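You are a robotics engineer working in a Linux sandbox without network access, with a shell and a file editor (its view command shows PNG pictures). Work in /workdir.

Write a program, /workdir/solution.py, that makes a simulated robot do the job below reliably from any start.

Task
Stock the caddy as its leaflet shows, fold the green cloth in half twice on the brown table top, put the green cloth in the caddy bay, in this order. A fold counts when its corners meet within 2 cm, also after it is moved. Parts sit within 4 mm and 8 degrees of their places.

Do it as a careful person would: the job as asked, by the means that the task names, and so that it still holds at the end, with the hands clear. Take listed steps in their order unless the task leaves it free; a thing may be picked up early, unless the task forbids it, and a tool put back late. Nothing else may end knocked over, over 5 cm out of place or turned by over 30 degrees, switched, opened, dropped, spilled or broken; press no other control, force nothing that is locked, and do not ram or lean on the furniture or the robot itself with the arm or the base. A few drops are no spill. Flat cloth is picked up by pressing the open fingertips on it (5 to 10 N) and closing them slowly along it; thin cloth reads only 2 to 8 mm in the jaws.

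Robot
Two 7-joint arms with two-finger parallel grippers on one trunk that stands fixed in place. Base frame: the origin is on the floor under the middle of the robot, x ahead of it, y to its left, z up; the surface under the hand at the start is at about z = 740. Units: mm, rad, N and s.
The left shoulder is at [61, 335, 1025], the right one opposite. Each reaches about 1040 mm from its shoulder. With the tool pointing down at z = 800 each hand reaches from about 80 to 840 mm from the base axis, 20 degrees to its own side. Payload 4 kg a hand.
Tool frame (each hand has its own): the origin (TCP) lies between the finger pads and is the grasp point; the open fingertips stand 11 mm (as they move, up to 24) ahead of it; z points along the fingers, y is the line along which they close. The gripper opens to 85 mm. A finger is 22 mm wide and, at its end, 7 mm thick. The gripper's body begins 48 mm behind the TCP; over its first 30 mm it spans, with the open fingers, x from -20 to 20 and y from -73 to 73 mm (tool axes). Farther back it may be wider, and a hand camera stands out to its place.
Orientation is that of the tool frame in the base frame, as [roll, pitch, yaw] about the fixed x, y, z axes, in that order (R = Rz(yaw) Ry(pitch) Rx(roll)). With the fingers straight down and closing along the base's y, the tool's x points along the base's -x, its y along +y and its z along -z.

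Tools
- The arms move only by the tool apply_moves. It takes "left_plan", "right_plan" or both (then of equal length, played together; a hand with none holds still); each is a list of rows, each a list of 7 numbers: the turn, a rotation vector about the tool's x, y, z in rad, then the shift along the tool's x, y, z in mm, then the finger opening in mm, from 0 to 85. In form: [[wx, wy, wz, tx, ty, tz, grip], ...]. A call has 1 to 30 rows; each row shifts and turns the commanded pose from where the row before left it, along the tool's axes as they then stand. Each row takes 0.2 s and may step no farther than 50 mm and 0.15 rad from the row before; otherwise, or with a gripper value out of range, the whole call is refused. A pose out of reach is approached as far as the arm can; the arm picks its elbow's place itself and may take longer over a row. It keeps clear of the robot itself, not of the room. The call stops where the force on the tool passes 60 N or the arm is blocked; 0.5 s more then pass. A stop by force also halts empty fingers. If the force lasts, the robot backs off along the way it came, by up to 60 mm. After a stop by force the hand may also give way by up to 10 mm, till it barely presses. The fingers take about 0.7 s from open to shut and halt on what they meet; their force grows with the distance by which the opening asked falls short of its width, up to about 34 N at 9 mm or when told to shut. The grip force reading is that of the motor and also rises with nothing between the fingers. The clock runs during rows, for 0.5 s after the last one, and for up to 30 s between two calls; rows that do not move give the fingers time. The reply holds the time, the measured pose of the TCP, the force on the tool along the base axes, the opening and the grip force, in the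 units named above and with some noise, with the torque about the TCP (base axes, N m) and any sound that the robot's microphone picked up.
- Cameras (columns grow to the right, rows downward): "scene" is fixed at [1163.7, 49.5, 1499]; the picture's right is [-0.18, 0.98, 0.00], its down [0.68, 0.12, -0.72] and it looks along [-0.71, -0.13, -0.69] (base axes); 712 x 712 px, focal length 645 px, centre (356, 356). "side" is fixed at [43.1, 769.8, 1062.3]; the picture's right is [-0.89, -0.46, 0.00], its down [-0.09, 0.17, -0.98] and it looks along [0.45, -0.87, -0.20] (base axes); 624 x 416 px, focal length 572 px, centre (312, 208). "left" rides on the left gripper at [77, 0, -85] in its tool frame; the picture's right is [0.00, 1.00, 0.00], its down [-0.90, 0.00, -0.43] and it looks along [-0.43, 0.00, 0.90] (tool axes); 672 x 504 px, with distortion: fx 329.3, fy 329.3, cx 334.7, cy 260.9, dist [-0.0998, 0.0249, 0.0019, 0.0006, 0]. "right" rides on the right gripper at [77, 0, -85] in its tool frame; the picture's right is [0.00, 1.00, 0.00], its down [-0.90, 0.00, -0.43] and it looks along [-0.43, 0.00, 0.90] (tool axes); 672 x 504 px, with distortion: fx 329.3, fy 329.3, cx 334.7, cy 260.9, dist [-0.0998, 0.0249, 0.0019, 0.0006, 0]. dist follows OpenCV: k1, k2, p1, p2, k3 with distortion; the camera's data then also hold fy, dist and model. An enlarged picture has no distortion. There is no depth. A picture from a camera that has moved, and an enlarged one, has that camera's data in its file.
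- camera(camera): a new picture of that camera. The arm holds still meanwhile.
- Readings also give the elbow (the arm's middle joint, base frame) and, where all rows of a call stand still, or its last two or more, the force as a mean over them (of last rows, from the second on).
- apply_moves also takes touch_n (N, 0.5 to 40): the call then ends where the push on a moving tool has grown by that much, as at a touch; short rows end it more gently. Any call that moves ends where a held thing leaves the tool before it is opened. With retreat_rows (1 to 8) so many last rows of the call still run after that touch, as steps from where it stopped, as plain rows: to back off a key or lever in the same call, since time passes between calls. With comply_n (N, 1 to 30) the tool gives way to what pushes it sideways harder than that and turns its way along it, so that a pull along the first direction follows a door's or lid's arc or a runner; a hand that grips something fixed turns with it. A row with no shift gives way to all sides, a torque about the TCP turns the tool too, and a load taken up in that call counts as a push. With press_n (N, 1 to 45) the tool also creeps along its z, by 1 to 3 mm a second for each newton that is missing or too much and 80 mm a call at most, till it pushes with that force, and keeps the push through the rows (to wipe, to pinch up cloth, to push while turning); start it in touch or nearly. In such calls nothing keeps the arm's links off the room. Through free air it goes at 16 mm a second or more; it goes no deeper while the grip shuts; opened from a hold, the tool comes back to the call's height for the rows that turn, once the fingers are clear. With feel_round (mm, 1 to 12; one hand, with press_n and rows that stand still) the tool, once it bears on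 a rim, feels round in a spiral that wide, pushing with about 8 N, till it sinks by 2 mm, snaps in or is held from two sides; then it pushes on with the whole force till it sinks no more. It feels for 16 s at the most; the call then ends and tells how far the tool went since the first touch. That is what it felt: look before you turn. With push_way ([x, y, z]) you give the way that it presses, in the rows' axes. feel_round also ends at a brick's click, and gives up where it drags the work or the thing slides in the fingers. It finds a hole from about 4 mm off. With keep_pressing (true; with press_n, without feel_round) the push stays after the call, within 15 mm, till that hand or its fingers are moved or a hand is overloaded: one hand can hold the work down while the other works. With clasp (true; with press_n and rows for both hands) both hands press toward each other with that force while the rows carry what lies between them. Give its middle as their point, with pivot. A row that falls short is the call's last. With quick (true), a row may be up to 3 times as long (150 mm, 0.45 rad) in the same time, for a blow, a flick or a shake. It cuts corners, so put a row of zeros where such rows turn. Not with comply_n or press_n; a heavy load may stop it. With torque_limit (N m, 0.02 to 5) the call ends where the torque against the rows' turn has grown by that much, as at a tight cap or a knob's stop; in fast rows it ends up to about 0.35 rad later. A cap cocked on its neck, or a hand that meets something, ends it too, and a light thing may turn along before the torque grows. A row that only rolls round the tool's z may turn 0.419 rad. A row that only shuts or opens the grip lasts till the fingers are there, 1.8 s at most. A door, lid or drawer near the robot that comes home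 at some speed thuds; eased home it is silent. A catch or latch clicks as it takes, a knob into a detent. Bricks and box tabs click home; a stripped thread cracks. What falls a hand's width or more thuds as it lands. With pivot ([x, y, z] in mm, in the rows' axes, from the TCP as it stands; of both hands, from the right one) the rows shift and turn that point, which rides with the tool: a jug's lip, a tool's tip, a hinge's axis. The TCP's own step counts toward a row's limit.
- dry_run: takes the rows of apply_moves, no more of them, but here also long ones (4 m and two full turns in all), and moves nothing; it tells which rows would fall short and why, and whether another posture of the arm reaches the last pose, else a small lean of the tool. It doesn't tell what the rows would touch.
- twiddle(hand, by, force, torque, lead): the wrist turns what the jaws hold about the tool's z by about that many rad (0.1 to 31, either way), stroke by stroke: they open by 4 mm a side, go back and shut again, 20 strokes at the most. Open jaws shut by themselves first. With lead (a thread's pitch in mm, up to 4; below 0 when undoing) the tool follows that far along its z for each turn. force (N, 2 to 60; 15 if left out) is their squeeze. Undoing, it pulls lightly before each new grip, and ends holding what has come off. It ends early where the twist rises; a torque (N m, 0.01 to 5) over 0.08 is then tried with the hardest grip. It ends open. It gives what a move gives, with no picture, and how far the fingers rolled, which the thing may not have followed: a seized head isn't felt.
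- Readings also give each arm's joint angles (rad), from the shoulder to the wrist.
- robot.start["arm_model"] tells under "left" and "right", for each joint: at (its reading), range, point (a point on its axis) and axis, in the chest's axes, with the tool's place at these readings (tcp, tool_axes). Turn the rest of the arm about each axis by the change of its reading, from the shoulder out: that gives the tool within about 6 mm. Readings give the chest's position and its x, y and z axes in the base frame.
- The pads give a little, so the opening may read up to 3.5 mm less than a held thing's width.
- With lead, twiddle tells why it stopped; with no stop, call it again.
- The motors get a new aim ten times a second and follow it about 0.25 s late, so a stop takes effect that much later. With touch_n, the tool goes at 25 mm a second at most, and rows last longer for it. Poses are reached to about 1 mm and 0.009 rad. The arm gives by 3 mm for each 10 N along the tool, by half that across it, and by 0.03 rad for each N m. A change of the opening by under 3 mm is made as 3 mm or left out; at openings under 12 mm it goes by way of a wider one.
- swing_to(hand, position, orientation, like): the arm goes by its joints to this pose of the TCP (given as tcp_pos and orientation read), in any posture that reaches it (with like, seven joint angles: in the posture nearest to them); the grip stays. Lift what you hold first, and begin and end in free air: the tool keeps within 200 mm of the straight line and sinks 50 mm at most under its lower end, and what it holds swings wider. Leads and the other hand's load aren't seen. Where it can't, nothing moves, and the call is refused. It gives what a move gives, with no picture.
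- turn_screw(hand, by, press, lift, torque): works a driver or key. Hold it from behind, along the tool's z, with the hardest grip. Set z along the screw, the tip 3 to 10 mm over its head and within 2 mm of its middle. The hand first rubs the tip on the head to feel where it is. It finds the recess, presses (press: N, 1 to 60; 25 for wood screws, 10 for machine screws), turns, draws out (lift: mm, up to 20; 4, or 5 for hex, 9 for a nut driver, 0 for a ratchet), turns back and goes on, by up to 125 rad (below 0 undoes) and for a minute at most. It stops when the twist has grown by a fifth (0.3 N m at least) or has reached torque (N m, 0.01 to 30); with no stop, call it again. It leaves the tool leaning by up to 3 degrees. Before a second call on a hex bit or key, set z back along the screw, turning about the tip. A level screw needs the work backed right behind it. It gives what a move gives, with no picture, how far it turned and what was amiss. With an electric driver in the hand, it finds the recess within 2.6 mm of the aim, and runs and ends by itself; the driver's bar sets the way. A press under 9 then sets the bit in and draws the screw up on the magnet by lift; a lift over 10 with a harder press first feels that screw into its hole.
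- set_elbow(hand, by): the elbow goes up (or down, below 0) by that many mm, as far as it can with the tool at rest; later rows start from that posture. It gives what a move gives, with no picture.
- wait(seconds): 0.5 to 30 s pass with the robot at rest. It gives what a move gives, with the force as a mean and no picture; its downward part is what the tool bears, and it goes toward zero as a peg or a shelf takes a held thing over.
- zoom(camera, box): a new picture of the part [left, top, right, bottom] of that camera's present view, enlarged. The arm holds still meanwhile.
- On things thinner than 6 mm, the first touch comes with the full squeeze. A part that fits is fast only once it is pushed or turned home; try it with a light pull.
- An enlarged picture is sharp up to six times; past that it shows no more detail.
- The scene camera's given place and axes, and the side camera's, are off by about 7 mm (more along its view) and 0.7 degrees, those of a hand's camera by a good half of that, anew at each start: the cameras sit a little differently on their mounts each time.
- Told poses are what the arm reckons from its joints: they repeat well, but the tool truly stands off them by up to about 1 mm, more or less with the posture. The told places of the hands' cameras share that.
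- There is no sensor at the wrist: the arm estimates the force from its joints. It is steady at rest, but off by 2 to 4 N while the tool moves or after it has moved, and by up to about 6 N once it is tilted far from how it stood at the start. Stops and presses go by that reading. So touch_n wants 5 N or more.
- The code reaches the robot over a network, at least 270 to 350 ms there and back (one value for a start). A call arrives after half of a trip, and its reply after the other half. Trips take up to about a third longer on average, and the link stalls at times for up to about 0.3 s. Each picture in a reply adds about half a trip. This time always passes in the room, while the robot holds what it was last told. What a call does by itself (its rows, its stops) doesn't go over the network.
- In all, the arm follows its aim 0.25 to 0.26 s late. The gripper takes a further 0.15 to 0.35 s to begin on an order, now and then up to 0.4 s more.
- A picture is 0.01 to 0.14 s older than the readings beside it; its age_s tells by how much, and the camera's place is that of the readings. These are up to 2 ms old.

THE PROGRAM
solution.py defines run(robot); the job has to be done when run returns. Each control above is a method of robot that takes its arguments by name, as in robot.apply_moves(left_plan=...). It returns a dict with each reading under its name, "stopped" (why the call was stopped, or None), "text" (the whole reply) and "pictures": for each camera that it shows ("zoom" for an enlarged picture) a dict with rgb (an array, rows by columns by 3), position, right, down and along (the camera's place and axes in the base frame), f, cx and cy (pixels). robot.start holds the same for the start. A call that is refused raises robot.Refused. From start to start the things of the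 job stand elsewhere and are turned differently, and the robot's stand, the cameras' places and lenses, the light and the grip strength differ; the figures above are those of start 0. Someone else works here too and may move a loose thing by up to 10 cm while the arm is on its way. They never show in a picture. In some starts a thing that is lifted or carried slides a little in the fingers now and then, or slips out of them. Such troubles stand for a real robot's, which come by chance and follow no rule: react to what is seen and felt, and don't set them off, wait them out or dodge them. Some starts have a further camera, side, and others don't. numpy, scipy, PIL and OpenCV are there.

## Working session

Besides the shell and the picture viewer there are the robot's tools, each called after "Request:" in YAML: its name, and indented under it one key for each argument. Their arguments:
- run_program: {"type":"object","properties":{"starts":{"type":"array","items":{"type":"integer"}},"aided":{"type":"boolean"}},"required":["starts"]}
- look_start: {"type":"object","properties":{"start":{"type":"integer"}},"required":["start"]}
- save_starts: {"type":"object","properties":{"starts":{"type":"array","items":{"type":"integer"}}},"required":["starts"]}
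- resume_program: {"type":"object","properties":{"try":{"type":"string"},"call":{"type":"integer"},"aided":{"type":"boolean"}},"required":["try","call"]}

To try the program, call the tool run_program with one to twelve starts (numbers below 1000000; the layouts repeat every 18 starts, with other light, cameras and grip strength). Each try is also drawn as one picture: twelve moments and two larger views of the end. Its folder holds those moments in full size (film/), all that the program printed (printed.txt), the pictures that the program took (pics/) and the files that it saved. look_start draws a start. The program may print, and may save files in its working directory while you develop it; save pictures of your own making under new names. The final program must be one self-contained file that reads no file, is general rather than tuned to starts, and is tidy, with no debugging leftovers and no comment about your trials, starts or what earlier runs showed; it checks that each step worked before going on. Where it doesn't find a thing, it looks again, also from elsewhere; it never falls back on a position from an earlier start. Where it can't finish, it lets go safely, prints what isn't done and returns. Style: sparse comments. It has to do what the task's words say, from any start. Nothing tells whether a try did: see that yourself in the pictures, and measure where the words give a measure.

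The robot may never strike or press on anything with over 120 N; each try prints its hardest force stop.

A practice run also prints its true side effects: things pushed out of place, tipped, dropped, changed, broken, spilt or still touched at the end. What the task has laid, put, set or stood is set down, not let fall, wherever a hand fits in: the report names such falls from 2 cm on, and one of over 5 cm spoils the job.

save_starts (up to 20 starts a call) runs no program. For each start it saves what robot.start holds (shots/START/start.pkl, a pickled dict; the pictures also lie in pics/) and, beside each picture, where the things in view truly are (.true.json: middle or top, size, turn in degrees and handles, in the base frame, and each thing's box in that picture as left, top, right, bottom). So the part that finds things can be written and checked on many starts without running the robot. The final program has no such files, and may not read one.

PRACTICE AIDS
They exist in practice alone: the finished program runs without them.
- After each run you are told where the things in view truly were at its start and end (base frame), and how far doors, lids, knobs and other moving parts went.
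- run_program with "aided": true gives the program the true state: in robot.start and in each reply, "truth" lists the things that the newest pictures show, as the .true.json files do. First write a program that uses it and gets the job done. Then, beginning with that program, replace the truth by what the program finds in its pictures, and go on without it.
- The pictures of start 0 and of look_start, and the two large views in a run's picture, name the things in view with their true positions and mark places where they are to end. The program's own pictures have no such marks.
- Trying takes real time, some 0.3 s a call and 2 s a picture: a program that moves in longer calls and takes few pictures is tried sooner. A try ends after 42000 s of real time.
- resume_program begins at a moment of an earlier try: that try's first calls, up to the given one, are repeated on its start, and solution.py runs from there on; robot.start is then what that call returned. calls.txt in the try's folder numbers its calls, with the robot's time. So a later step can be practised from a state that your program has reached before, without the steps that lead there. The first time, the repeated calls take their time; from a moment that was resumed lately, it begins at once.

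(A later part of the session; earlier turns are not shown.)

Request:
run_program:
  starts: [252,253,254,255,258,259,260,261,262,263,271,289]
  aided: true

```text
start 252: the program ran to its end; ended at 315 s after 149 calls; force stops 0; side effects: none; picture: runs/031_start252/film.png
truly, at the start (base frame, mm): blue caddy middle [570.0, -308.0, 773.0], turned -90.0 degrees; filler tub middle [717.0, -26.0, 761.0], turned 116.0 degrees; roller sleeve middle [703.0, -115.0, 778.0], turned -26.0 degrees; stain bottle middle [401.0, -156.0, 773.0], turned 150.0 degrees; green cloth middle [547.0, 122.0, 741.0], its own corners [[386.0, -67.0, 741.0], [691.0, -67.0, 741.0], [699.0, 298.0, 741.0], [394.0, 298.0, 741.0]], 100% lying open; brown table top top [680.0, 225.0, 740.0], turned -90.0 degrees; caddy bay top [605.0, -308.0, 746.0], turned -90.0 degrees; white mailer right inner wall middle [490.0, 387.0, 741.0], turned to 0.0 degrees (shut 90.0, open 0.0); white mailer right wall top middle [490.0, 419.0, 741.0], turned to 0.0 degrees (shut 90.0, open 0.0)
truly, at the end (base frame, mm): blue caddy middle [570.0, -308.0, 773.0], turned -90.0 degrees; filler tub middle [444.0, -249.0, 767.0], turned -78.0 degrees; roller sleeve middle [443.0, -315.0, 800.0], turned -101.0 degrees; stain bottle middle [443.0, -372.0, 779.0], turned -151.0 degrees; green cloth middle [617.0, -313.0, 752.0], its own corners [[683.0, -226.0, 750.0], [673.0, -233.0, 754.0], [688.0, -228.0, 747.0], [684.0, -229.0, 749.0]], 26% lying open; brown table top top [680.0, 225.0, 740.0], turned -90.0 degrees; caddy bay top [605.0, -308.0, 746.0], turned -90.0 degrees; white mailer right front ear middle [405.0, 460.0, 741.0], turned to -0.0 degrees (shut 90.0, open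 0.0); white mailer right outer wall middle [490.0, 452.0, 741.0], turned to -0.0 degrees (shut 90.0, open 0.0); white mailer right wall top middle [490.0, 419.0, 741.0], turned to 0.0 degrees (shut 90.0, open 0.0); white mailer middle [490.0, 570.0, 741.0], turned -90.0 degrees; white mailer right inner wall middle [490.0, 387.0, 741.0], turned to 0.0 degrees (shut 90.0, open 0.0); white mailer right back ear middle [574.0, 460.0, 741.0], turned to 0.0 degrees (shut 90.0, open 0.0); white mailer back wall middle [576.0, 570.0, 741.0], turned to -0.0 degrees (shut 90.0, open 0.0); white mailer left outer wall middle [490.0, 688.0, 741.0], turned to -0.0 degrees (shut 90.0, open 0.0); white mailer left back ear middle [574.0, 680.0, 741.0], turned to 0.0 degrees (shut 90.0, open 0.0)
truly, parts that move: white mailer right inner wall turns from 90 (shut) to 0 (open) degrees: 0 at the start, 0 to 0 on the way, 0 at the end; white mailer right wall top turns from 90 (shut) to 0 (open) degrees: 0 at the start, 0 to 0 on the way, 0 at the end; white mailer right front ear turns from 90 (shut) to 0 (open) degrees: -0 at the start, -0 to -0 on the way, -0 at the end; white mailer front wall turns from 90 (shut) to 0 (open) degrees: 0 at the start, 0 to 0 on the way, 0 at the end; white mailer right outer wall turns from 90 (shut) to 0 (open) degrees: -0 at the start, -0 to -0 on the way, -0 at the end; white mailer right back ear turns from 90 (shut) to 0 (open) degrees: 0 at the start, 0 to 0 on the way, 0 at the end; white mailer back wall turns from 90 (shut) to 0 (open) degrees: -0 at the start, -0 to -0 on the way, -0 at the end; white mailer left back ear turns from 90 (shut) to 0 (open) degrees: 0 at the start, 0 to 0 on the way, 0 at the end

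start 253: the program ran to its end; ended at 393 s after 187 calls; force stops 0; side effects: none; picture: runs/031_start253/film.png
truly, at the start (base frame, mm): blue caddy middle [617.0, -214.0, 773.0], turned -86.0 degrees; filler tub middle [536.0, -36.0, 761.0], turned -29.0 degrees; roller sleeve middle [692.0, -16.0, 778.0], turned 94.0 degrees; stain bottle middle [608.0, -17.0, 773.0], turned 150.0 degrees; green cloth middle [673.0, 227.0, 742.0], its own corners [[555.0, 15.0, 741.0], [810.0, 69.0, 741.0], [796.0, 417.0, 742.0], [495.0, 374.0, 741.0]], 99% lying open; brown table top top [780.0, 325.0, 740.0], turned -90.0 degrees; caddy bay top [652.0, -211.0, 746.0], turned -86.0 degrees; white mailer right inner wall middle [590.0, 487.0, 741.0], turned to 0.0 degrees (shut 90.0, open 0.0); white mailer right wall top middle [590.0, 519.0, 741.0], turned to 0.0 degrees (shut 90.0, open 0.0)
truly, at the end (base frame, mm): blue caddy middle [618.0, -214.0, 773.0], turned -86.0 degrees; filler tub middle [487.0, -163.0, 767.0], turned -78.0 degrees; roller sleeve middle [492.0, -228.0, 800.0], turned 69.0 degrees; stain bottle middle [495.0, -286.0, 779.0], turned -95.0 degrees; green cloth middle [666.0, -221.0, 752.0], its own corners [[731.0, -131.0, 750.0], [733.0, -137.0, 752.0], [731.0, -133.0, 747.0], [726.0, -134.0, 749.0]], 26% lying open; brown table top top [780.0, 325.0, 740.0], turned -90.0 degrees; caddy bay top [653.0, -211.0, 746.0], turned -86.0 degrees; white mailer right front ear middle [505.0, 560.0, 741.0], turned to -0.0 degrees (shut 90.0, open 0.0); white mailer right inner wall middle [590.0, 487.0, 741.0], turned to 0.0 degrees (shut 90.0, open 0.0); white mailer right wall top middle [590.0, 519.0, 741.0], turned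 to 0.0 degrees (shut 90.0, open 0.0); white mailer right outer wall middle [590.0, 552.0, 741.0], turned to -0.0 degrees (shut 90.0, open 0.0); white mailer front wall middle [504.0, 670.0, 741.0], turned to 0.0 degrees (shut 90.0, open 0.0); white mailer middle [590.0, 670.0, 741.0], turned -90.0 degrees; white mailer right back ear middle [675.0, 560.0, 741.0], turned to 0.0 degrees (shut 90.0, open 0.0); white mailer back wall middle [676.0, 670.0, 741.0], turned to -0.0 degrees (shut 90.0, open 0.0)
truly, parts that move: white mailer right inner wall turns from 90 (shut) to 0 (open) degrees: 0 at the start, 0 to 0 on the way, 0 at the end; white mailer right wall top turns from 90 (shut) to 0 (open) degrees: 0 at the start, 0 to 0 on the way, 0 at the end; white mailer right front ear turns from 90 (shut) to 0 (open) degrees: -0 at the start, -0 to -0 on the way, -0 at the end; white mailer right outer wall turns from 90 (shut) to 0 (open) degrees: -0 at the start, -0 to -0 on the way, -0 at the end; white mailer front wall turns from 90 (shut) to 0 (open) degrees: 0 at the start, 0 to 0 on the way, 0 at the end; white mailer right back ear turns from 90 (shut) to 0 (open) degrees: 0 at the start, 0 to 0 on the way, 0 at the end; white mailer back wall turns from 90 (shut) to 0 (open) degrees: -0 at the start, -0 to -0 on the way, -0 at the end; white mailer right lid wing turns from 90 (shut) to 0 (open) degrees: 0 at the start, 0 to 0 on the way, 0 at the end

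start 254: the program ran to its end; ended at 328 s after 148 calls; force stops 0; side effects: none; picture: runs/031_start254/film.png
truly, at the start (base frame, mm): blue caddy middle [559.0, -338.0, 773.0], turned 87.0 degrees; filler tub middle [486.0, -115.0, 761.0], turned -24.0 degrees; roller sleeve middle [725.0, -142.0, 778.0], turned 81.0 degrees; stain bottle middle [561.0, -146.0, 773.0], turned -150.0 degrees; green cloth middle [531.0, 128.0, 741.0], its own corners [[332.0, -22.0, 741.0], [630.0, -87.0, 741.0], [716.0, 267.0, 741.0], [418.0, 332.0, 741.0]], 100% lying open; brown table top top [680.0, 225.0, 740.0], turned -90.0 degrees; caddy bay top [524.0, -336.0, 746.0], turned 87.0 degrees; white mailer right inner wall middle [490.0, 387.0, 741.0], turned to 0.0 degrees (shut 90.0, open 0.0); leaflet middle [874.0, -209.0, 873.0], turned -86.0 degrees; white mailer right wall top middle [490.0, 419.0, 741.0], turned to 0.0 degrees (shut 90.0, open 0.0)
truly, at the end (base frame, mm): blue caddy middle [558.0, -338.0, 773.0], turned 86.0 degrees; filler tub middle [682.0, -405.0, 767.0], turned 89.0 degrees; roller sleeve middle [686.0, -340.0, 800.0], turned 137.0 degrees; stain bottle middle [690.0, -284.0, 779.0], turned 98.0 degrees; green cloth middle [526.0, -334.0, 752.0], its own corners [[614.0, -255.0, 747.0], [603.0, -262.0, 752.0], [601.0, -249.0, 747.0], [597.0, -250.0, 749.0]], 27% lying open; brown table top top [680.0, 225.0, 740.0], turned -90.0 degrees; caddy bay top [524.0, -336.0, 746.0], turned 86.0 degrees; white mailer right front ear middle [405.0, 460.0, 741.0], turned to -0.0 degrees (shut 90.0, open 0.0); white mailer front wall middle [404.0, 570.0, 741.0], turned to 0.0 degrees (shut 90.0, open 0.0); white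 mailer right outer wall middle [490.0, 452.0, 741.0], turned to -0.0 degrees (shut 90.0, open 0.0); white mailer right wall top middle [490.0, 419.0, 741.0], turned to 0.0 degrees (shut 90.0, open 0.0); white mailer middle [490.0, 570.0, 741.0], turned -90.0 degrees; white mailer right inner wall middle [490.0, 387.0, 741.0], turned to 0.0 degrees (shut 90.0, open 0.0); white mailer left front ear middle [405.0, 680.0, 741.0], turned to -0.0 degrees (shut 90.0, open 0.0); white mailer back wall middle [576.0, 570.0, 741.0], turned to -0.0 degrees (shut 90.0, open 0.0); white mailer left outer wall middle [490.0, 688.0, 741.0], turned to -0.0 degrees (shut 90.0, open 0.0)
truly, parts that move: white mailer right inner wall turns from 90 (shut) to 0 (open) degrees: 0 at the start, 0 to 0 on the way, 0 at the end; white mailer right wall top turns from 90 (shut) to 0 (open) degrees: 0 at the start, 0 to 0 on the way, 0 at the end; white mailer right front ear turns from 90 (shut) to 0 (open) degrees: -0 at the start, -0 to -0 on the way, -0 at the end; white mailer front wall turns from 90 (shut) to 0 (open) degrees: 0 at the start, 0 to 0 on the way, 0 at the end; white mailer right outer wall turns from 90 (shut) to 0 (open) degrees: -0 at the start, -0 to -0 on the way, -0 at the end; white mailer right back ear turns from 90 (shut) to 0 (open) degrees: 0 at the start, 0 to 0 on the way, 0 at the end; white mailer left front ear turns from 90 (shut) to 0 (open) degrees: -0 at the start, -0 to -0 on the way, -0 at the end; white mailer back wall turns from 90 (shut) to 0 (open) degrees: -0 at the start, -0 to -0 on the way, -0 at the end

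start 255: the program ran to its end; ended at 326 s after 147 calls; force stops 0; side effects: none; picture: runs/031_start255/film.png
truly, at the start (base frame, mm): blue caddy middle [586.0, -272.0, 773.0], turned 98.0 degrees; filler tub middle [480.0, -79.0, 761.0], turned -69.0 degrees; roller sleeve middle [788.0, -63.0, 778.0], turned -115.0 degrees; stain bottle middle [580.0, -102.0, 773.0], turned 115.0 degrees; green cloth middle [553.0, 152.0, 741.0], its own corners [[400.0, -44.0, 741.0], [705.0, -30.0, 741.0], [697.0, 334.0, 741.0], [393.0, 321.0, 741.0]], 100% lying open; brown table top top [730.0, 275.0, 740.0], turned -90.0 degrees; caddy bay top [551.0, -276.0, 746.0], turned 98.0 degrees; white mailer right inner wall middle [540.0, 437.0, 741.0], turned to 0.0 degrees (shut 90.0, open 0.0); white mailer right wall top middle [540.0, 469.0, 741.0], turned to 0.0 degrees (shut 90.0, open 0.0); white mailer right outer wall middle [540.0, 502.0, 741.0], turned to -0.0 degrees (shut 90.0, open 0.0); white mailer right front ear middle [455.0, 510.0, 741.0], turned to -0.0 degrees (shut 90.0, open 0.0); white mailer right back ear middle [624.0, 510.0, 741.0], turned to 0.0 degrees (shut 90.0, open 0.0)
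truly, at the end (base frame, mm): blue caddy middle [586.0, -272.0, 773.0], turned 98.0 degrees; filler tub middle [720.0, -313.0, 767.0], turned 44.0 degrees; roller sleeve middle [711.0, -247.0, 800.0], turned 164.0 degrees; stain bottle middle [704.0, -193.0, 779.0], turned 3.0 degrees; green cloth middle [570.0, -279.0, 755.0], its own corners [[628.0, -184.0, 747.0], [617.0, -190.0, 763.0], [620.0, -185.0, 747.0], [613.0, -187.0, 749.0]], 25% lying open; brown table top top [730.0, 275.0, 740.0], turned -90.0 degrees; caddy bay top [551.0, -276.0, 746.0], turned 98.0 degrees; white mailer right front ear middle [455.0, 510.0, 741.0], turned to -0.0 degrees (shut 90.0, open 0.0); white mailer front wall middle [454.0, 620.0, 741.0], turned to 0.0 degrees (shut 90.0, open 0.0); white mailer right wall top middle [540.0, 469.0, 741.0], turned to 0.0 degrees (shut 90.0, open 0.0); white mailer right outer wall middle [540.0, 502.0, 741.0], turned to -0.0 degrees (shut 90.0, open 0.0); white mailer right inner wall middle [540.0, 437.0, 741.0], turned to 0.0 degrees (shut 90.0, open 0.0); white mailer right back ear middle [624.0, 510.0, 741.0], turned to 0.0 degrees (shut 90.0, open 0.0)
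truly, parts that move: white mailer right inner wall turns from 90 (shut) to 0 (open) degrees: 0 at the start, 0 to 0 on the way, 0 at the end; white mailer right wall top turns from 90 (shut) to 0 (open) degrees: 0 at the start, 0 to 0 on the way, 0 at the end; white mailer right outer wall turns from 90 (shut) to 0 (open) degrees: -0 at the start, -0 to -0 on the way, -0 at the end; white mailer right front ear turns from 90 (shut) to 0 (open) degrees: -0 at the start, -0 to -0 on the way, -0 at the end; white mailer right back ear turns from 90 (shut) to 0 (open) degrees: 0 at the start, 0 to 0 on the way, 0 at the end; white mailer front wall turns from 90 (shut) to 0 (open) degrees: 0 at the start, 0 to 0 on the way, 0 at the end; white mailer left front ear turns from 90 (shut) to 0 (open) degrees: -0 at the start, -0 to -0 on the way, -0 at the end; white mailer back wall turns from 90 (shut) to 0 (open) degrees: -0 at the start, -0 to -0 on the way, -0 at the end

start 258: the program ran to its end; ended at 323 s after 148 calls; force stops 0; side effects: none; picture: runs/031_start258/film.png
truly, at the start (base frame, mm): blue caddy middle [521.0, -358.0, 773.0], turned -84.0 degrees; filler tub middle [379.0, -185.0, 761.0], turned -3.0 degrees; roller sleeve middle [668.0, -192.0, 778.0], turned 33.0 degrees; stain bottle middle [540.0, -196.0, 773.0], turned -97.0 degrees; green cloth middle [526.0, 93.0, 741.0], its own corners [[371.0, -101.0, 741.0], [676.0, -91.0, 741.0], [672.0, 274.0, 741.0], [367.0, 264.0, 741.0]], 100% lying open; brown table top top [680.0, 175.0, 740.0], turned -90.0 degrees; caddy bay top [556.0, -354.0, 746.0], turned -84.0 degrees; leaflet middle [855.0, -109.0, 873.0], turned -98.0 degrees
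truly, at the end (base frame, mm): blue caddy middle [520.0, -359.0, 773.0], turned -84.0 degrees; filler tub middle [386.0, -313.0, 767.0], turned -49.0 degrees; roller sleeve middle [393.0, -380.0, 800.0], turned -109.0 degrees; stain bottle middle [399.0, -435.0, 779.0], turned -20.0 degrees; green cloth middle [562.0, -355.0, 755.0], its own corners [[626.0, -258.0, 747.0], [618.0, -271.0, 752.0], [614.0, -256.0, 747.0], [608.0, -257.0, 749.0]], 26% lying open; brown table top top [680.0, 175.0, 740.0], turned -90.0 degrees; caddy bay top [555.0, -355.0, 746.0], turned -84.0 degrees; white mailer front wall middle [404.0, 520.0, 741.0], turned to 0.0 degrees (shut 90.0, open 0.0); white mailer right front ear middle [405.0, 410.0, 741.0], turned to -0.0 degrees (shut 90.0, open 0.0); white mailer middle [490.0, 520.0, 741.0], turned -90.0 degrees; white mailer right outer wall middle [490.0, 402.0, 741.0], turned to -0.0 degrees (shut 90.0, open 0.0); white mailer right wall top middle [490.0, 369.0, 741.0], turned to 0.0 degrees (shut 90.0, open 0.0); white mailer right inner wall middle [490.0, 337.0, 741.0], turned to 0.0 degrees (shut 90.0, open 0.0); white mailer back wall middle [576.0, 520.0, 741.0], turned to -0.0 degrees (shut 90.0, open 0.0); white mailer right back ear middle [575.0, 410.0, 741.0], turned to 0.0 degrees (shut 90.0, open 0.0); white mailer lid middle [660.0, 520.0, 741.0], turned to -0.0 degrees (shut 90.0, open 0.0)
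truly, parts that move: white mailer front wall turns from 90 (shut) to 0 (open) degrees: 0 at the start, 0 to 0 on the way, 0 at the end; white mailer right front ear turns from 90 (shut) to 0 (open) degrees: -0 at the start, -0 to -0 on the way, -0 at the end; white mailer right outer wall turns from 90 (shut) to 0 (open) degrees: -0 at the start, -0 to -0 on the way, -0 at the end; white mailer right wall top turns from 90 (shut) to 0 (open) degrees: 0 at the start, 0 to 0 on the way, 0 at the end; white mailer right inner wall turns from 90 (shut) to 0 (open) degrees: 0 at the start, 0 to 0 on the way, 0 at the end; white mailer back wall turns from 90 (shut) to 0 (open) degrees: -0 at the start, -0 to -0 on the way, -0 at the end; white mailer right back ear turns from 90 (shut) to 0 (open) degrees: 0 at the start, 0 to 0 on the way, 0 at the end; white mailer lid turns from 90 (shut) to 0 (open) degrees: -0 at the start, -0 to -0 on the way, -0 at the end

start 259: the program ran to its end; ended at 316 s after 148 calls; force stops 0; side effects: none; picture: runs/031_start259/film.png
truly, at the start (base frame, mm): blue caddy middle [538.0, -224.0, 773.0], turned -89.0 degrees; filler tub middle [614.0, -35.0, 761.0], turned -85.0 degrees; roller sleeve middle [734.0, -25.0, 778.0], turned 23.0 degrees; stain bottle middle [514.0, -86.0, 773.0], turned -84.0 degrees; green cloth middle [545.0, 197.0, 741.0], its own corners [[389.0, 3.0, 741.0], [694.0, 12.0, 741.0], [691.0, 377.0, 741.0], [386.0, 368.0, 741.0]], 100% lying open; brown table top top [680.0, 325.0, 740.0], turned -90.0 degrees; caddy bay top [573.0, -223.0, 746.0], turned -89.0 degrees; white mailer right inner wall middle [490.0, 487.0, 741.0], turned to 0.0 degrees (shut 90.0, open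 0.0); white mailer right wall top middle [490.0, 519.0, 741.0], turned to 0.0 degrees (shut 90.0, open 0.0); leaflet middle [873.0, 107.0, 873.0], turned -91.0 degrees; white mailer right outer wall middle [490.0, 552.0, 741.0], turned to -0.0 degrees (shut 90.0, open 0.0)
truly, at the end (base frame, mm): blue caddy middle [537.0, -222.0, 773.0], turned -89.0 degrees; filler tub middle [408.0, -164.0, 767.0], turned -137.0 degrees; roller sleeve middle [410.0, -231.0, 800.0], turned 47.0 degrees; stain bottle middle [410.0, -286.0, 779.0], turned -105.0 degrees; green cloth middle [571.0, -229.0, 751.0], its own corners [[658.0, -148.0, 747.0], [642.0, -153.0, 754.0], [641.0, -140.0, 747.0], [636.0, -141.0, 749.0]], 28% lying open; brown table top top [680.0, 325.0, 740.0], turned -90.0 degrees; caddy bay top [572.0, -222.0, 746.0], turned -89.0 degrees; white mailer right front ear middle [405.0, 560.0, 741.0], turned to -0.0 degrees (shut 90.0, open 0.0); white mailer right inner wall middle [490.0, 487.0, 741.0], turned to 0.0 degrees (shut 90.0, open 0.0); white mailer right wall top middle [490.0, 519.0, 741.0], turned to 0.0 degrees (shut 90.0, open 0.0); white mailer right outer wall middle [490.0, 552.0, 741.0], turned to -0.0 degrees (shut 90.0, open 0.0); white mailer front wall middle [404.0, 670.0, 741.0], turned to 0.0 degrees (shut 90.0, open 0.0); white mailer right back ear middle [575.0, 560.0, 741.0], turned to 0.0 degrees (shut 90.0, open 0.0); white mailer middle [490.0, 670.0, 741.0], turned -90.0 degrees; white mailer back wall middle [576.0, 670.0, 741.0], turned to -0.0 degrees (shut 90.0, open 0.0); white mailer right lid wing middle [661.0, 571.0, 741.0], turned to 0.0 degrees (shut 90.0, open 0.0)
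truly, parts that move: white mailer right inner wall turns from 90 (shut) to 0 (open) degrees: 0 at the start, 0 to 0 on the way, 0 at the end; white mailer right wall top turns from 90 (shut) to 0 (open) degrees: 0 at the start, 0 to 0 on the way, 0 at the end; white mailer right outer wall turns from 90 (shut) to 0 (open) degrees: -0 at the start, -0 to -0 on the way, -0 at the end; white mailer right front ear turns from 90 (shut) to 0 (open) degrees: -0 at the start, -0 to -0 on the way, -0 at the end; white mailer front wall turns from 90 (shut) to 0 (open) degrees: 0 at the start, 0 to 0 on the way, 0 at the end; white mailer right back ear turns from 90 (shut) to 0 (open) degrees: 0 at the start, 0 to 0 on the way, 0 at the end; white mailer back wall turns from 90 (shut) to 0 (open) degrees: -0 at the start, -0 to -0 on the way, -0 at the end; white mailer right lid wing turns from 90 (shut) to 0 (open) degrees: 0 at the start, 0 to 0 on the way, 0 at the end

start 260: the program ran to its end; ended at 317 s after 161 calls; force stops 0; side effects: none; picture: runs/031_start260/film.png
truly, at the start (base frame, mm): blue caddy middle [557.0, -333.0, 773.0], turned -90.0 degrees; filler tub middle [455.0, -171.0, 761.0], turned -71.0 degrees; roller sleeve middle [569.0, -161.0, 778.0], turned -18.0 degrees; stain bottle middle [690.0, -114.0, 773.0], turned -45.0 degrees; green cloth middle [534.0, 130.0, 741.0], its own corners [[397.0, -77.0, 741.0], [700.0, -40.0, 741.0], [663.0, 323.0, 741.0], [361.0, 286.0, 741.0]], 100% lying open; brown table top top [680.0, 225.0, 740.0], turned -90.0 degrees; caddy bay top [592.0, -333.0, 746.0], turned -90.0 degrees; white mailer right inner wall middle [490.0, 387.0, 741.0], turned to 0.0 degrees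 (shut 90.0, open 0.0)
truly, at the end (base frame, mm): blue caddy middle [556.0, -333.0, 773.0], turned -90.0 degrees; filler tub middle [429.0, -274.0, 767.0], turned -64.0 degrees; roller sleeve middle [428.0, -339.0, 800.0], turned -34.0 degrees; stain bottle middle [428.0, -396.0, 779.0], turned -90.0 degrees; green cloth middle [601.0, -342.0, 755.0], its own corners [[675.0, -256.0, 747.0], [667.0, -264.0, 752.0], [664.0, -254.0, 747.0], [659.0, -257.0, 749.0]], 25% lying open; brown table top top [680.0, 225.0, 740.0], turned -90.0 degrees; caddy bay top [591.0, -333.0, 746.0], turned -90.0 degrees; white mailer right front ear middle [405.0, 460.0, 741.0], turned to -0.0 degrees (shut 90.0, open 0.0); white mailer front wall middle [404.0, 570.0, 741.0], turned to 0.0 degrees (shut 90.0, open 0.0); white mailer right outer wall middle [490.0, 452.0, 741.0], turned to -0.0 degrees (shut 90.0, open 0.0); white mailer right wall top middle [490.0, 419.0, 741.0], turned to 0.0 degrees (shut 90.0, open 0.0); white mailer middle [490.0, 570.0, 741.0], turned -90.0 degrees; white mailer right inner wall middle [490.0, 387.0, 741.0], turned to 0.0 degrees (shut 90.0, open 0.0); white mailer right back ear middle [574.0, 460.0, 741.0], turned to 0.0 degrees (shut 90.0, open 0.0); white mailer left front ear middle [405.0, 680.0, 741.0], turned to -0.0 degrees (shut 90.0, open 0.0); white mailer back wall middle [576.0, 570.0, 741.0], turned to -0.0 degrees (shut 90.0, open 0.0)
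truly, parts that move: white mailer right inner wall turns from 90 (shut) to 0 (open) degrees: 0 at the start, 0 to 0 on the way, 0 at the end; white mailer right front ear turns from 90 (shut) to 0 (open) degrees: -0 at the start, -0 to -0 on the way, -0 at the end; white mailer front wall turns from 90 (shut) to 0 (open) degrees: 0 at the start, 0 to 0 on the way, 0 at the end; white mailer right outer wall turns from 90 (shut) to 0 (open) degrees: -0 at the start, -0 to -0 on the way, -0 at the end; white mailer right wall top turns from 90 (shut) to 0 (open) degrees: 0 at the start, 0 to 0 on the way, 0 at the end; white mailer right back ear turns from 90 (shut) to 0 (open) degrees: 0 at the start, 0 to 0 on the way, 0 at the end; white mailer left front ear turns from 90 (shut) to 0 (open) degrees: -0 at the start, -0 to -0 on the way, -0 at the end; white mailer back wall turns from 90 (shut) to 0 (open) degrees: -0 at the start, -0 to -0 on the way, -0 at the end

start 261: the program ran to its end; ended at 305 s after 147 calls; force stops 0; side effects: none; picture: runs/031_start261/film.png
truly, at the start (base frame, mm): blue caddy middle [604.0, -321.0, 773.0], turned -92.0 degrees; filler tub middle [782.0, -122.0, 761.0], turned 38.0 degrees; roller sleeve middle [479.0, -118.0, 778.0], turned 3.0 degrees; stain bottle middle [594.0, -117.0, 773.0], turned 131.0 degrees; green cloth middle [594.0, 123.0, 741.0], its own corners [[485.0, -100.0, 741.0], [780.0, -24.0, 741.0], [697.0, 331.0, 741.0], [402.0, 255.0, 741.0]], 100% lying open; brown table top top [730.0, 225.0, 740.0], turned -90.0 degrees; caddy bay top [639.0, -322.0, 746.0], turned -92.0 degrees; white mailer right inner wall middle [540.0, 387.0, 741.0], turned to 0.0 degrees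 (shut 90.0, open 0.0)
truly, at the end (base frame, mm): blue caddy middle [604.0, -321.0, 773.0], turned -92.0 degrees; filler tub middle [479.0, -257.0, 767.0], turned -9.0 degrees; roller sleeve middle [476.0, -323.0, 800.0], turned -29.0 degrees; stain bottle middle [473.0, -379.0, 779.0], turned -156.0 degrees; green cloth middle [657.0, -332.0, 756.0], its own corners [[719.0, -246.0, 750.0], [718.0, -252.0, 752.0], [722.0, -249.0, 747.0], [714.0, -249.0, 749.0]], 22% lying open; brown table top top [730.0, 225.0, 740.0], turned -90.0 degrees; caddy bay top [639.0, -322.0, 746.0], turned -92.0 degrees; white mailer right front ear middle [455.0, 460.0, 741.0], turned to -0.0 degrees (shut 90.0, open 0.0); white mailer front wall middle [454.0, 570.0, 741.0], turned to 0.0 degrees (shut 90.0, open 0.0); white mailer right outer wall middle [540.0, 452.0, 741.0], turned to -0.0 degrees (shut 90.0, open 0.0); white mailer right wall top middle [540.0, 419.0, 741.0], turned to 0.0 degrees (shut 90.0, open 0.0); white mailer middle [540.0, 570.0, 741.0], turned -90.0 degrees; white mailer right inner wall middle [540.0, 387.0, 741.0], turned to 0.0 degrees (shut 90.0, open 0.0); white mailer left front ear middle [455.0, 680.0, 741.0], turned to -0.0 degrees (shut 90.0, open 0.0); white mailer right back ear middle [624.0, 460.0, 741.0], turned to 0.0 degrees (shut 90.0, open 0.0); white mailer back wall middle [626.0, 570.0, 741.0], turned to -0.0 degrees (shut 90.0, open 0.0)
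truly, parts that move: white mailer right inner wall turns from 90 (shut) to 0 (open) degrees: 0 at the start, 0 to 0 on the way, 0 at the end; white mailer right front ear turns from 90 (shut) to 0 (open) degrees: -0 at the start, -0 to -0 on the way, -0 at the end; white mailer front wall turns from 90 (shut) to 0 (open) degrees: 0 at the start, 0 to 0 on the way, 0 at the end; white mailer right outer wall turns from 90 (shut) to 0 (open) degrees: -0 at the start, -0 to -0 on the way, -0 at the end; white mailer right wall top turns from 90 (shut) to 0 (open) degrees: 0 at the start, 0 to 0 on the way, 0 at the end; white mailer left front ear turns from 90 (shut) to 0 (open) degrees: -0 at the start, -0 to -0 on the way, -0 at the end; white mailer right back ear turns from 90 (shut) to 0 (open) degrees: 0 at the start, 0 to 0 on the way, 0 at the end; white mailer back wall turns from 90 (shut) to 0 (open) degrees: -0 at the start, -0 to -0 on the way, -0 at the end

start 262: the program ran to its end; ended at 366 s after 182 calls; force stops 0; side effects: none; picture: runs/031_start262/film.png
truly, at the start (base frame, mm): blue caddy middle [553.0, -318.0, 773.0], turned -89.0 degrees; filler tub middle [372.0, -129.0, 761.0], turned 5.0 degrees; roller sleeve middle [582.0, -113.0, 778.0], turned -75.0 degrees; stain bottle middle [433.0, -138.0, 773.0], turned -106.0 degrees; green cloth middle [544.0, 156.0, 741.0], its own corners [[371.0, -24.0, 741.0], [676.0, -41.0, 741.0], [705.0, 323.0, 741.0], [400.0, 340.0, 741.0]], 100% lying open; brown table top top [680.0, 225.0, 740.0], turned -90.0 degrees; caddy bay top [588.0, -318.0, 746.0], turned -89.0 degrees
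truly, at the end (base frame, mm): blue caddy middle [552.0, -318.0, 773.0], turned -89.0 degrees; filler tub middle [423.0, -261.0, 767.0], turned 0.0 degrees; roller sleeve middle [424.0, -328.0, 800.0], turned -75.0 degrees; stain bottle middle [427.0, -383.0, 779.0], turned -66.0 degrees; green cloth middle [600.0, -328.0, 756.0], its own corners [[668.0, -240.0, 747.0], [662.0, -250.0, 752.0], [657.0, -242.0, 747.0], [651.0, -244.0, 749.0]], 22% lying open; brown table top top [680.0, 225.0, 740.0], turned -90.0 degrees; caddy bay top [587.0, -318.0, 746.0], turned -89.0 degrees; white mailer right front ear middle [405.0, 460.0, 741.0], turned to -0.0 degrees (shut 90.0, open 0.0); white mailer front wall middle [404.0, 570.0, 741.0], turned to 0.0 degrees (shut 90.0, open 0.0); white mailer right outer wall middle [490.0, 452.0, 741.0], turned to -0.0 degrees (shut 90.0, open 0.0); white mailer right wall top middle [490.0, 419.0, 741.0], turned to 0.0 degrees (shut 90.0, open 0.0); white mailer middle [490.0, 570.0, 741.0], turned -90.0 degrees; white mailer right inner wall middle [490.0, 387.0, 741.0], turned to 0.0 degrees (shut 90.0, open 0.0); white mailer right back ear middle [574.0, 460.0, 741.0], turned to 0.0 degrees (shut 90.0, open 0.0); white mailer left front ear middle [405.0, 680.0, 741.0], turned to -0.0 degrees (shut 90.0, open 0.0); white mailer back wall middle [576.0, 570.0, 741.0], turned to -0.0 degrees (shut 90.0, open 0.0)
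truly, parts that move: white mailer right front ear turns from 90 (shut) to 0 (open) degrees: -0 at the start, -0 to -0 on the way, -0 at the end; white mailer front wall turns from 90 (shut) to 0 (open) degrees: 0 at the start, 0 to 0 on the way, 0 at the end; white mailer right outer wall turns from 90 (shut) to 0 (open) degrees: -0 at the start, -0 to -0 on the way, -0 at the end; white mailer right wall top turns from 90 (shut) to 0 (open) degrees: 0 at the start, 0 to 0 on the way, 0 at the end; white mailer right inner wall turns from 90 (shut) to 0 (open) degrees: 0 at the start, 0 to 0 on the way, 0 at the end; white mailer right back ear turns from 90 (shut) to 0 (open) degrees: 0 at the start, 0 to 0 on the way, 0 at the end; white mailer left front ear turns from 90 (shut) to 0 (open) degrees: -0 at the start, -0 to -0 on the way, -0 at the end; white mailer back wall turns from 90 (shut) to 0 (open) degrees: -0 at the start, -0 to -0 on the way, -0 at the end

start 263: the program ran to its end; ended at 317 s after 155 calls; force stops 0; side effects: none; picture: runs/031_start263/film.png
truly, at the start (base frame, mm): blue caddy middle [550.0, -361.0, 773.0], turned -89.0 degrees; filler tub middle [467.0, -205.0, 761.0], turned -88.0 degrees; roller sleeve middle [606.0, -198.0, 778.0], turned -101.0 degrees; stain bottle middle [400.0, -214.0, 773.0], turned 140.0 degrees; green cloth middle [550.0, 95.0, 741.0], its own corners [[424.0, -119.0, 741.0], [724.0, -66.0, 741.0], [670.0, 294.0, 741.0], [369.0, 242.0, 741.0]], 100% lying open; brown table top top [680.0, 175.0, 740.0], turned -90.0 degrees; caddy bay top [585.0, -360.0, 746.0], turned -89.0 degrees; white mailer right inner wall middle [490.0, 337.0, 741.0], turned to 0.0 degrees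 (shut 90.0, open 0.0); white mailer right wall top middle [490.0, 369.0, 741.0], turned to 0.0 degrees (shut 90.0, open 0.0)
truly, at the end (base frame, mm): blue caddy middle [550.0, -361.0, 773.0], turned -89.0 degrees; filler tub middle [421.0, -304.0, 767.0], turned -155.0 degrees; roller sleeve middle [423.0, -370.0, 800.0], turned -113.0 degrees; stain bottle middle [424.0, -426.0, 779.0], turned -173.0 degrees; green cloth middle [599.0, -366.0, 752.0], its own corners [[661.0, -276.0, 749.0], [666.0, -282.0, 751.0], [669.0, -279.0, 747.0], [663.0, -279.0, 748.0]], 27% lying open; brown table top top [680.0, 175.0, 740.0], turned -90.0 degrees; caddy bay top [585.0, -360.0, 746.0], turned -89.0 degrees; white mailer front wall middle [404.0, 520.0, 741.0], turned to 0.0 degrees (shut 90.0, open 0.0); white mailer right front ear middle [405.0, 410.0, 741.0], turned to -0.0 degrees (shut 90.0, open 0.0); white mailer middle [490.0, 520.0, 741.0], turned -90.0 degrees; white mailer right outer wall middle [490.0, 402.0, 741.0], turned to -0.0 degrees (shut 90.0, open 0.0); white mailer left front ear middle [405.0, 630.0, 741.0], turned to -0.0 degrees (shut 90.0, open 0.0); white mailer right wall top middle [490.0, 369.0, 741.0], turned to 0.0 degrees (shut 90.0, open 0.0); white mailer right inner wall middle [490.0, 337.0, 741.0], turned to 0.0 degrees (shut 90.0, open 0.0); white mailer left outer wall middle [490.0, 638.0, 741.0], turned to -0.0 degrees (shut 90.0, open 0.0); white mailer back wall middle [576.0, 520.0, 741.0], turned to -0.0 degrees (shut 90.0, open 0.0)
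truly, parts that move: white mailer right inner wall turns from 90 (shut) to 0 (open) degrees: 0 at the start, 0 to 0 on the way, 0 at the end; white mailer right wall top turns from 90 (shut) to 0 (open) degrees: 0 at the start, 0 to 0 on the way, 0 at the end; white mailer front wall turns from 90 (shut) to 0 (open) degrees: 0 at the start, 0 to 0 on the way, 0 at the end; white mailer right front ear turns from 90 (shut) to 0 (open) degrees: -0 at the start, -0 to -0 on the way, -0 at the end; white mailer right outer wall turns from 90 (shut) to 0 (open) degrees: -0 at the start, -0 to -0 on the way, -0 at the end; white mailer left front ear turns from 90 (shut) to 0 (open) degrees: -0 at the start, -0 to -0 on the way, -0 at the end; white mailer left outer wall turns from 90 (shut) to 0 (open) degrees: -0 at the start, -0 to -0 on the way, -0 at the end; white mailer back wall turns from 90 (shut) to 0 (open) degrees: -0 at the start, -0 to -0 on the way, -0 at the end

start 271: the program ran to its end; ended at 344 s after 159 calls; force stops 0; side effects: none; picture: runs/031_start271/film.png
truly, at the start (base frame, mm): blue caddy middle [617.0, -213.0, 773.0], turned -86.0 degrees; filler tub middle [536.0, -36.0, 761.0], turned -29.0 degrees; roller sleeve middle [692.0, -16.0, 778.0], turned 94.0 degrees; stain bottle middle [608.0, -17.0, 773.0], turned 150.0 degrees; green cloth middle [673.0, 227.0, 742.0], its own corners [[555.0, 15.0, 741.0], [810.0, 69.0, 741.0], [796.0, 418.0, 742.0], [495.0, 375.0, 741.0]], 99% lying open; brown table top top [780.0, 325.0, 740.0], turned -90.0 degrees; caddy bay top [652.0, -211.0, 746.0], turned -86.0 degrees; white mailer right inner wall middle [590.0, 487.0, 741.0], turned to 0.0 degrees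 (shut 90.0, open 0.0); white mailer right wall top middle [590.0, 519.0, 741.0], turned to 0.0 degrees (shut 90.0, open 0.0); white mailer right front ear middle [505.0, 560.0, 741.0], turned to -0.0 degrees (shut 90.0, open 0.0); white mailer right outer wall middle [590.0, 552.0, 741.0], turned to -0.0 degrees (shut 90.0, open 0.0); white mailer right back ear middle [674.0, 560.0, 741.0], turned to 0.0 degrees (shut 90.0, open 0.0)
truly, at the end (base frame, mm): blue caddy middle [617.0, -213.0, 773.0], turned -86.0 degrees; filler tub middle [486.0, -163.0, 767.0], turned -78.0 degrees; roller sleeve middle [492.0, -229.0, 800.0], turned 69.0 degrees; stain bottle middle [495.0, -285.0, 779.0], turned -145.0 degrees; green cloth middle [662.0, -219.0, 754.0], its own corners [[726.0, -126.0, 750.0], [724.0, -134.0, 752.0], [727.0, -128.0, 747.0], [723.0, -128.0, 749.0]], 26% lying open; brown table top top [780.0, 325.0, 740.0], turned -90.0 degrees; caddy bay top [652.0, -211.0, 746.0], turned -86.0 degrees; white mailer right front ear middle [505.0, 560.0, 741.0], turned to -0.0 degrees (shut 90.0, open 0.0); white mailer right inner wall middle [590.0, 487.0, 741.0], turned to 0.0 degrees (shut 90.0, open 0.0); white mailer right wall top middle [590.0, 519.0, 741.0], turned to 0.0 degrees (shut 90.0, open 0.0); white mailer right outer wall middle [590.0, 552.0, 741.0], turned to -0.0 degrees (shut 90.0, open 0.0); white mailer front wall middle [504.0, 670.0, 741.0], turned to 0.0 degrees (shut 90.0, open 0.0); white mailer middle [590.0, 670.0, 741.0], turned -90.0 degrees; white mailer right back ear middle [674.0, 560.0, 741.0], turned to 0.0 degrees (shut 90.0, open 0.0); white mailer left front ear middle [505.0, 780.0, 741.0], turned to -0.0 degrees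 (shut 90.0, open 0.0); white mailer back wall middle [676.0, 670.0, 741.0], turned to -0.0 degrees (shut 90.0, open 0.0)
truly, parts that move: white mailer right inner wall turns from 90 (shut) to 0 (open) degrees: 0 at the start, 0 to 0 on the way, 0 at the end; white mailer right wall top turns from 90 (shut) to 0 (open) degrees: 0 at the start, 0 to 0 on the way, 0 at the end; white mailer right front ear turns from 90 (shut) to 0 (open) degrees: -0 at the start, -0 to -0 on the way, -0 at the end; white mailer right outer wall turns from 90 (shut) to 0 (open) degrees: -0 at the start, -0 to -0 on the way, -0 at the end; white mailer right back ear turns from 90 (shut) to 0 (open) degrees: 0 at the start, 0 to 0 on the way, 0 at the end; white mailer front wall turns from 90 (shut) to 0 (open) degrees: 0 at the start, 0 to 0 on the way, 0 at the end; white mailer left front ear turns from 90 (shut) to 0 (open) degrees: -0 at the start, -0 to -0 on the way, -0 at the end; white mailer back wall turns from 90 (shut) to 0 (open) degrees: -0 at the start, -0 to -0 on the way, -0 at the end

start 289: the program ran to its end; ended at 344 s after 161 calls; force stops 0; side effects: none; picture: runs/031_start289/film.png
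truly, at the start (base frame, mm): blue caddy middle [617.0, -213.0, 773.0], turned -86.0 degrees; filler tub middle [536.0, -36.0, 761.0], turned -29.0 degrees; roller sleeve middle [692.0, -16.0, 778.0], turned 94.0 degrees; stain bottle middle [608.0, -17.0, 773.0], turned 150.0 degrees; green cloth middle [673.0, 227.0, 742.0], its own corners [[555.0, 15.0, 741.0], [810.0, 69.0, 741.0], [796.0, 418.0, 742.0], [495.0, 375.0, 741.0]], 99% lying open; brown table top top [780.0, 325.0, 740.0], turned -90.0 degrees; caddy bay top [652.0, -211.0, 746.0], turned -86.0 degrees
truly, at the end (base frame, mm): blue caddy middle [617.0, -213.0, 773.0], turned -86.0 degrees; filler tub middle [486.0, -163.0, 767.0], turned -78.0 degrees; roller sleeve middle [491.0, -228.0, 800.0], turned 72.0 degrees; stain bottle middle [494.0, -285.0, 779.0], turned -146.0 degrees; green cloth middle [668.0, -222.0, 756.0], its own corners [[720.0, -128.0, 750.0], [727.0, -137.0, 752.0], [730.0, -135.0, 747.0], [726.0, -137.0, 749.0]], 24% lying open; brown table top top [780.0, 325.0, 740.0], turned -90.0 degrees; caddy bay top [652.0, -211.0, 746.0], turned -86.0 degrees; white mailer right front ear middle [505.0, 560.0, 741.0], turned to -0.0 degrees (shut 90.0, open 0.0); white mailer right inner wall middle [590.0, 487.0, 741.0], turned to 0.0 degrees (shut 90.0, open 0.0); white mailer right wall top middle [590.0, 519.0, 741.0], turned to 0.0 degrees (shut 90.0, open 0.0); white mailer right outer wall middle [590.0, 552.0, 741.0], turned to -0.0 degrees (shut 90.0, open 0.0); white mailer front wall middle [504.0, 670.0, 741.0], turned to 0.0 degrees (shut 90.0, open 0.0); white mailer middle [590.0, 670.0, 741.0], turned -90.0 degrees; white mailer right back ear middle [674.0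, 560.0, 741.0], turned to 0.0 degrees (shut 90.0, open 0.0); white mailer left front ear middle [505.0, 780.0, 741.0], turned to -0.0 degrees (shut 90.0, open 0.0); white mailer back wall middle [676.0, 670.0, 741.0], turned to -0.0 degrees (shut 90.0, open 0.0)
truly, parts that move: white mailer right front ear turns from 90 (shut) to 0 (open) degrees: -0 at the start, -0 to -0 on the way, -0 at the end; white mailer right inner wall turns from 90 (shut) to 0 (open) degrees: 0 at the start, 0 to 0 on the way, 0 at the end; white mailer right wall top turns from 90 (shut) to 0 (open) degrees: 0 at the start, 0 to 0 on the way, 0 at the end; white mailer right outer wall turns from 90 (shut) to 0 (open) degrees: -0 at the start, -0 to -0 on the way, -0 at the end; white mailer front wall turns from 90 (shut) to 0 (open) degrees: 0 at the start, 0 to 0 on the way, 0 at the end; white mailer right back ear turns from 90 (shut) to 0 (open) degrees: 0 at the start, 0 to 0 on the way, 0 at the end; white mailer left front ear turns from 90 (shut) to 0 (open) degrees: -0 at the start, -0 to -0 on the way, -0 at the end; white mailer back wall turns from 90 (shut) to 0 (open) degrees: -0 at the start, -0 to -0 on the way, -0 at the end
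```

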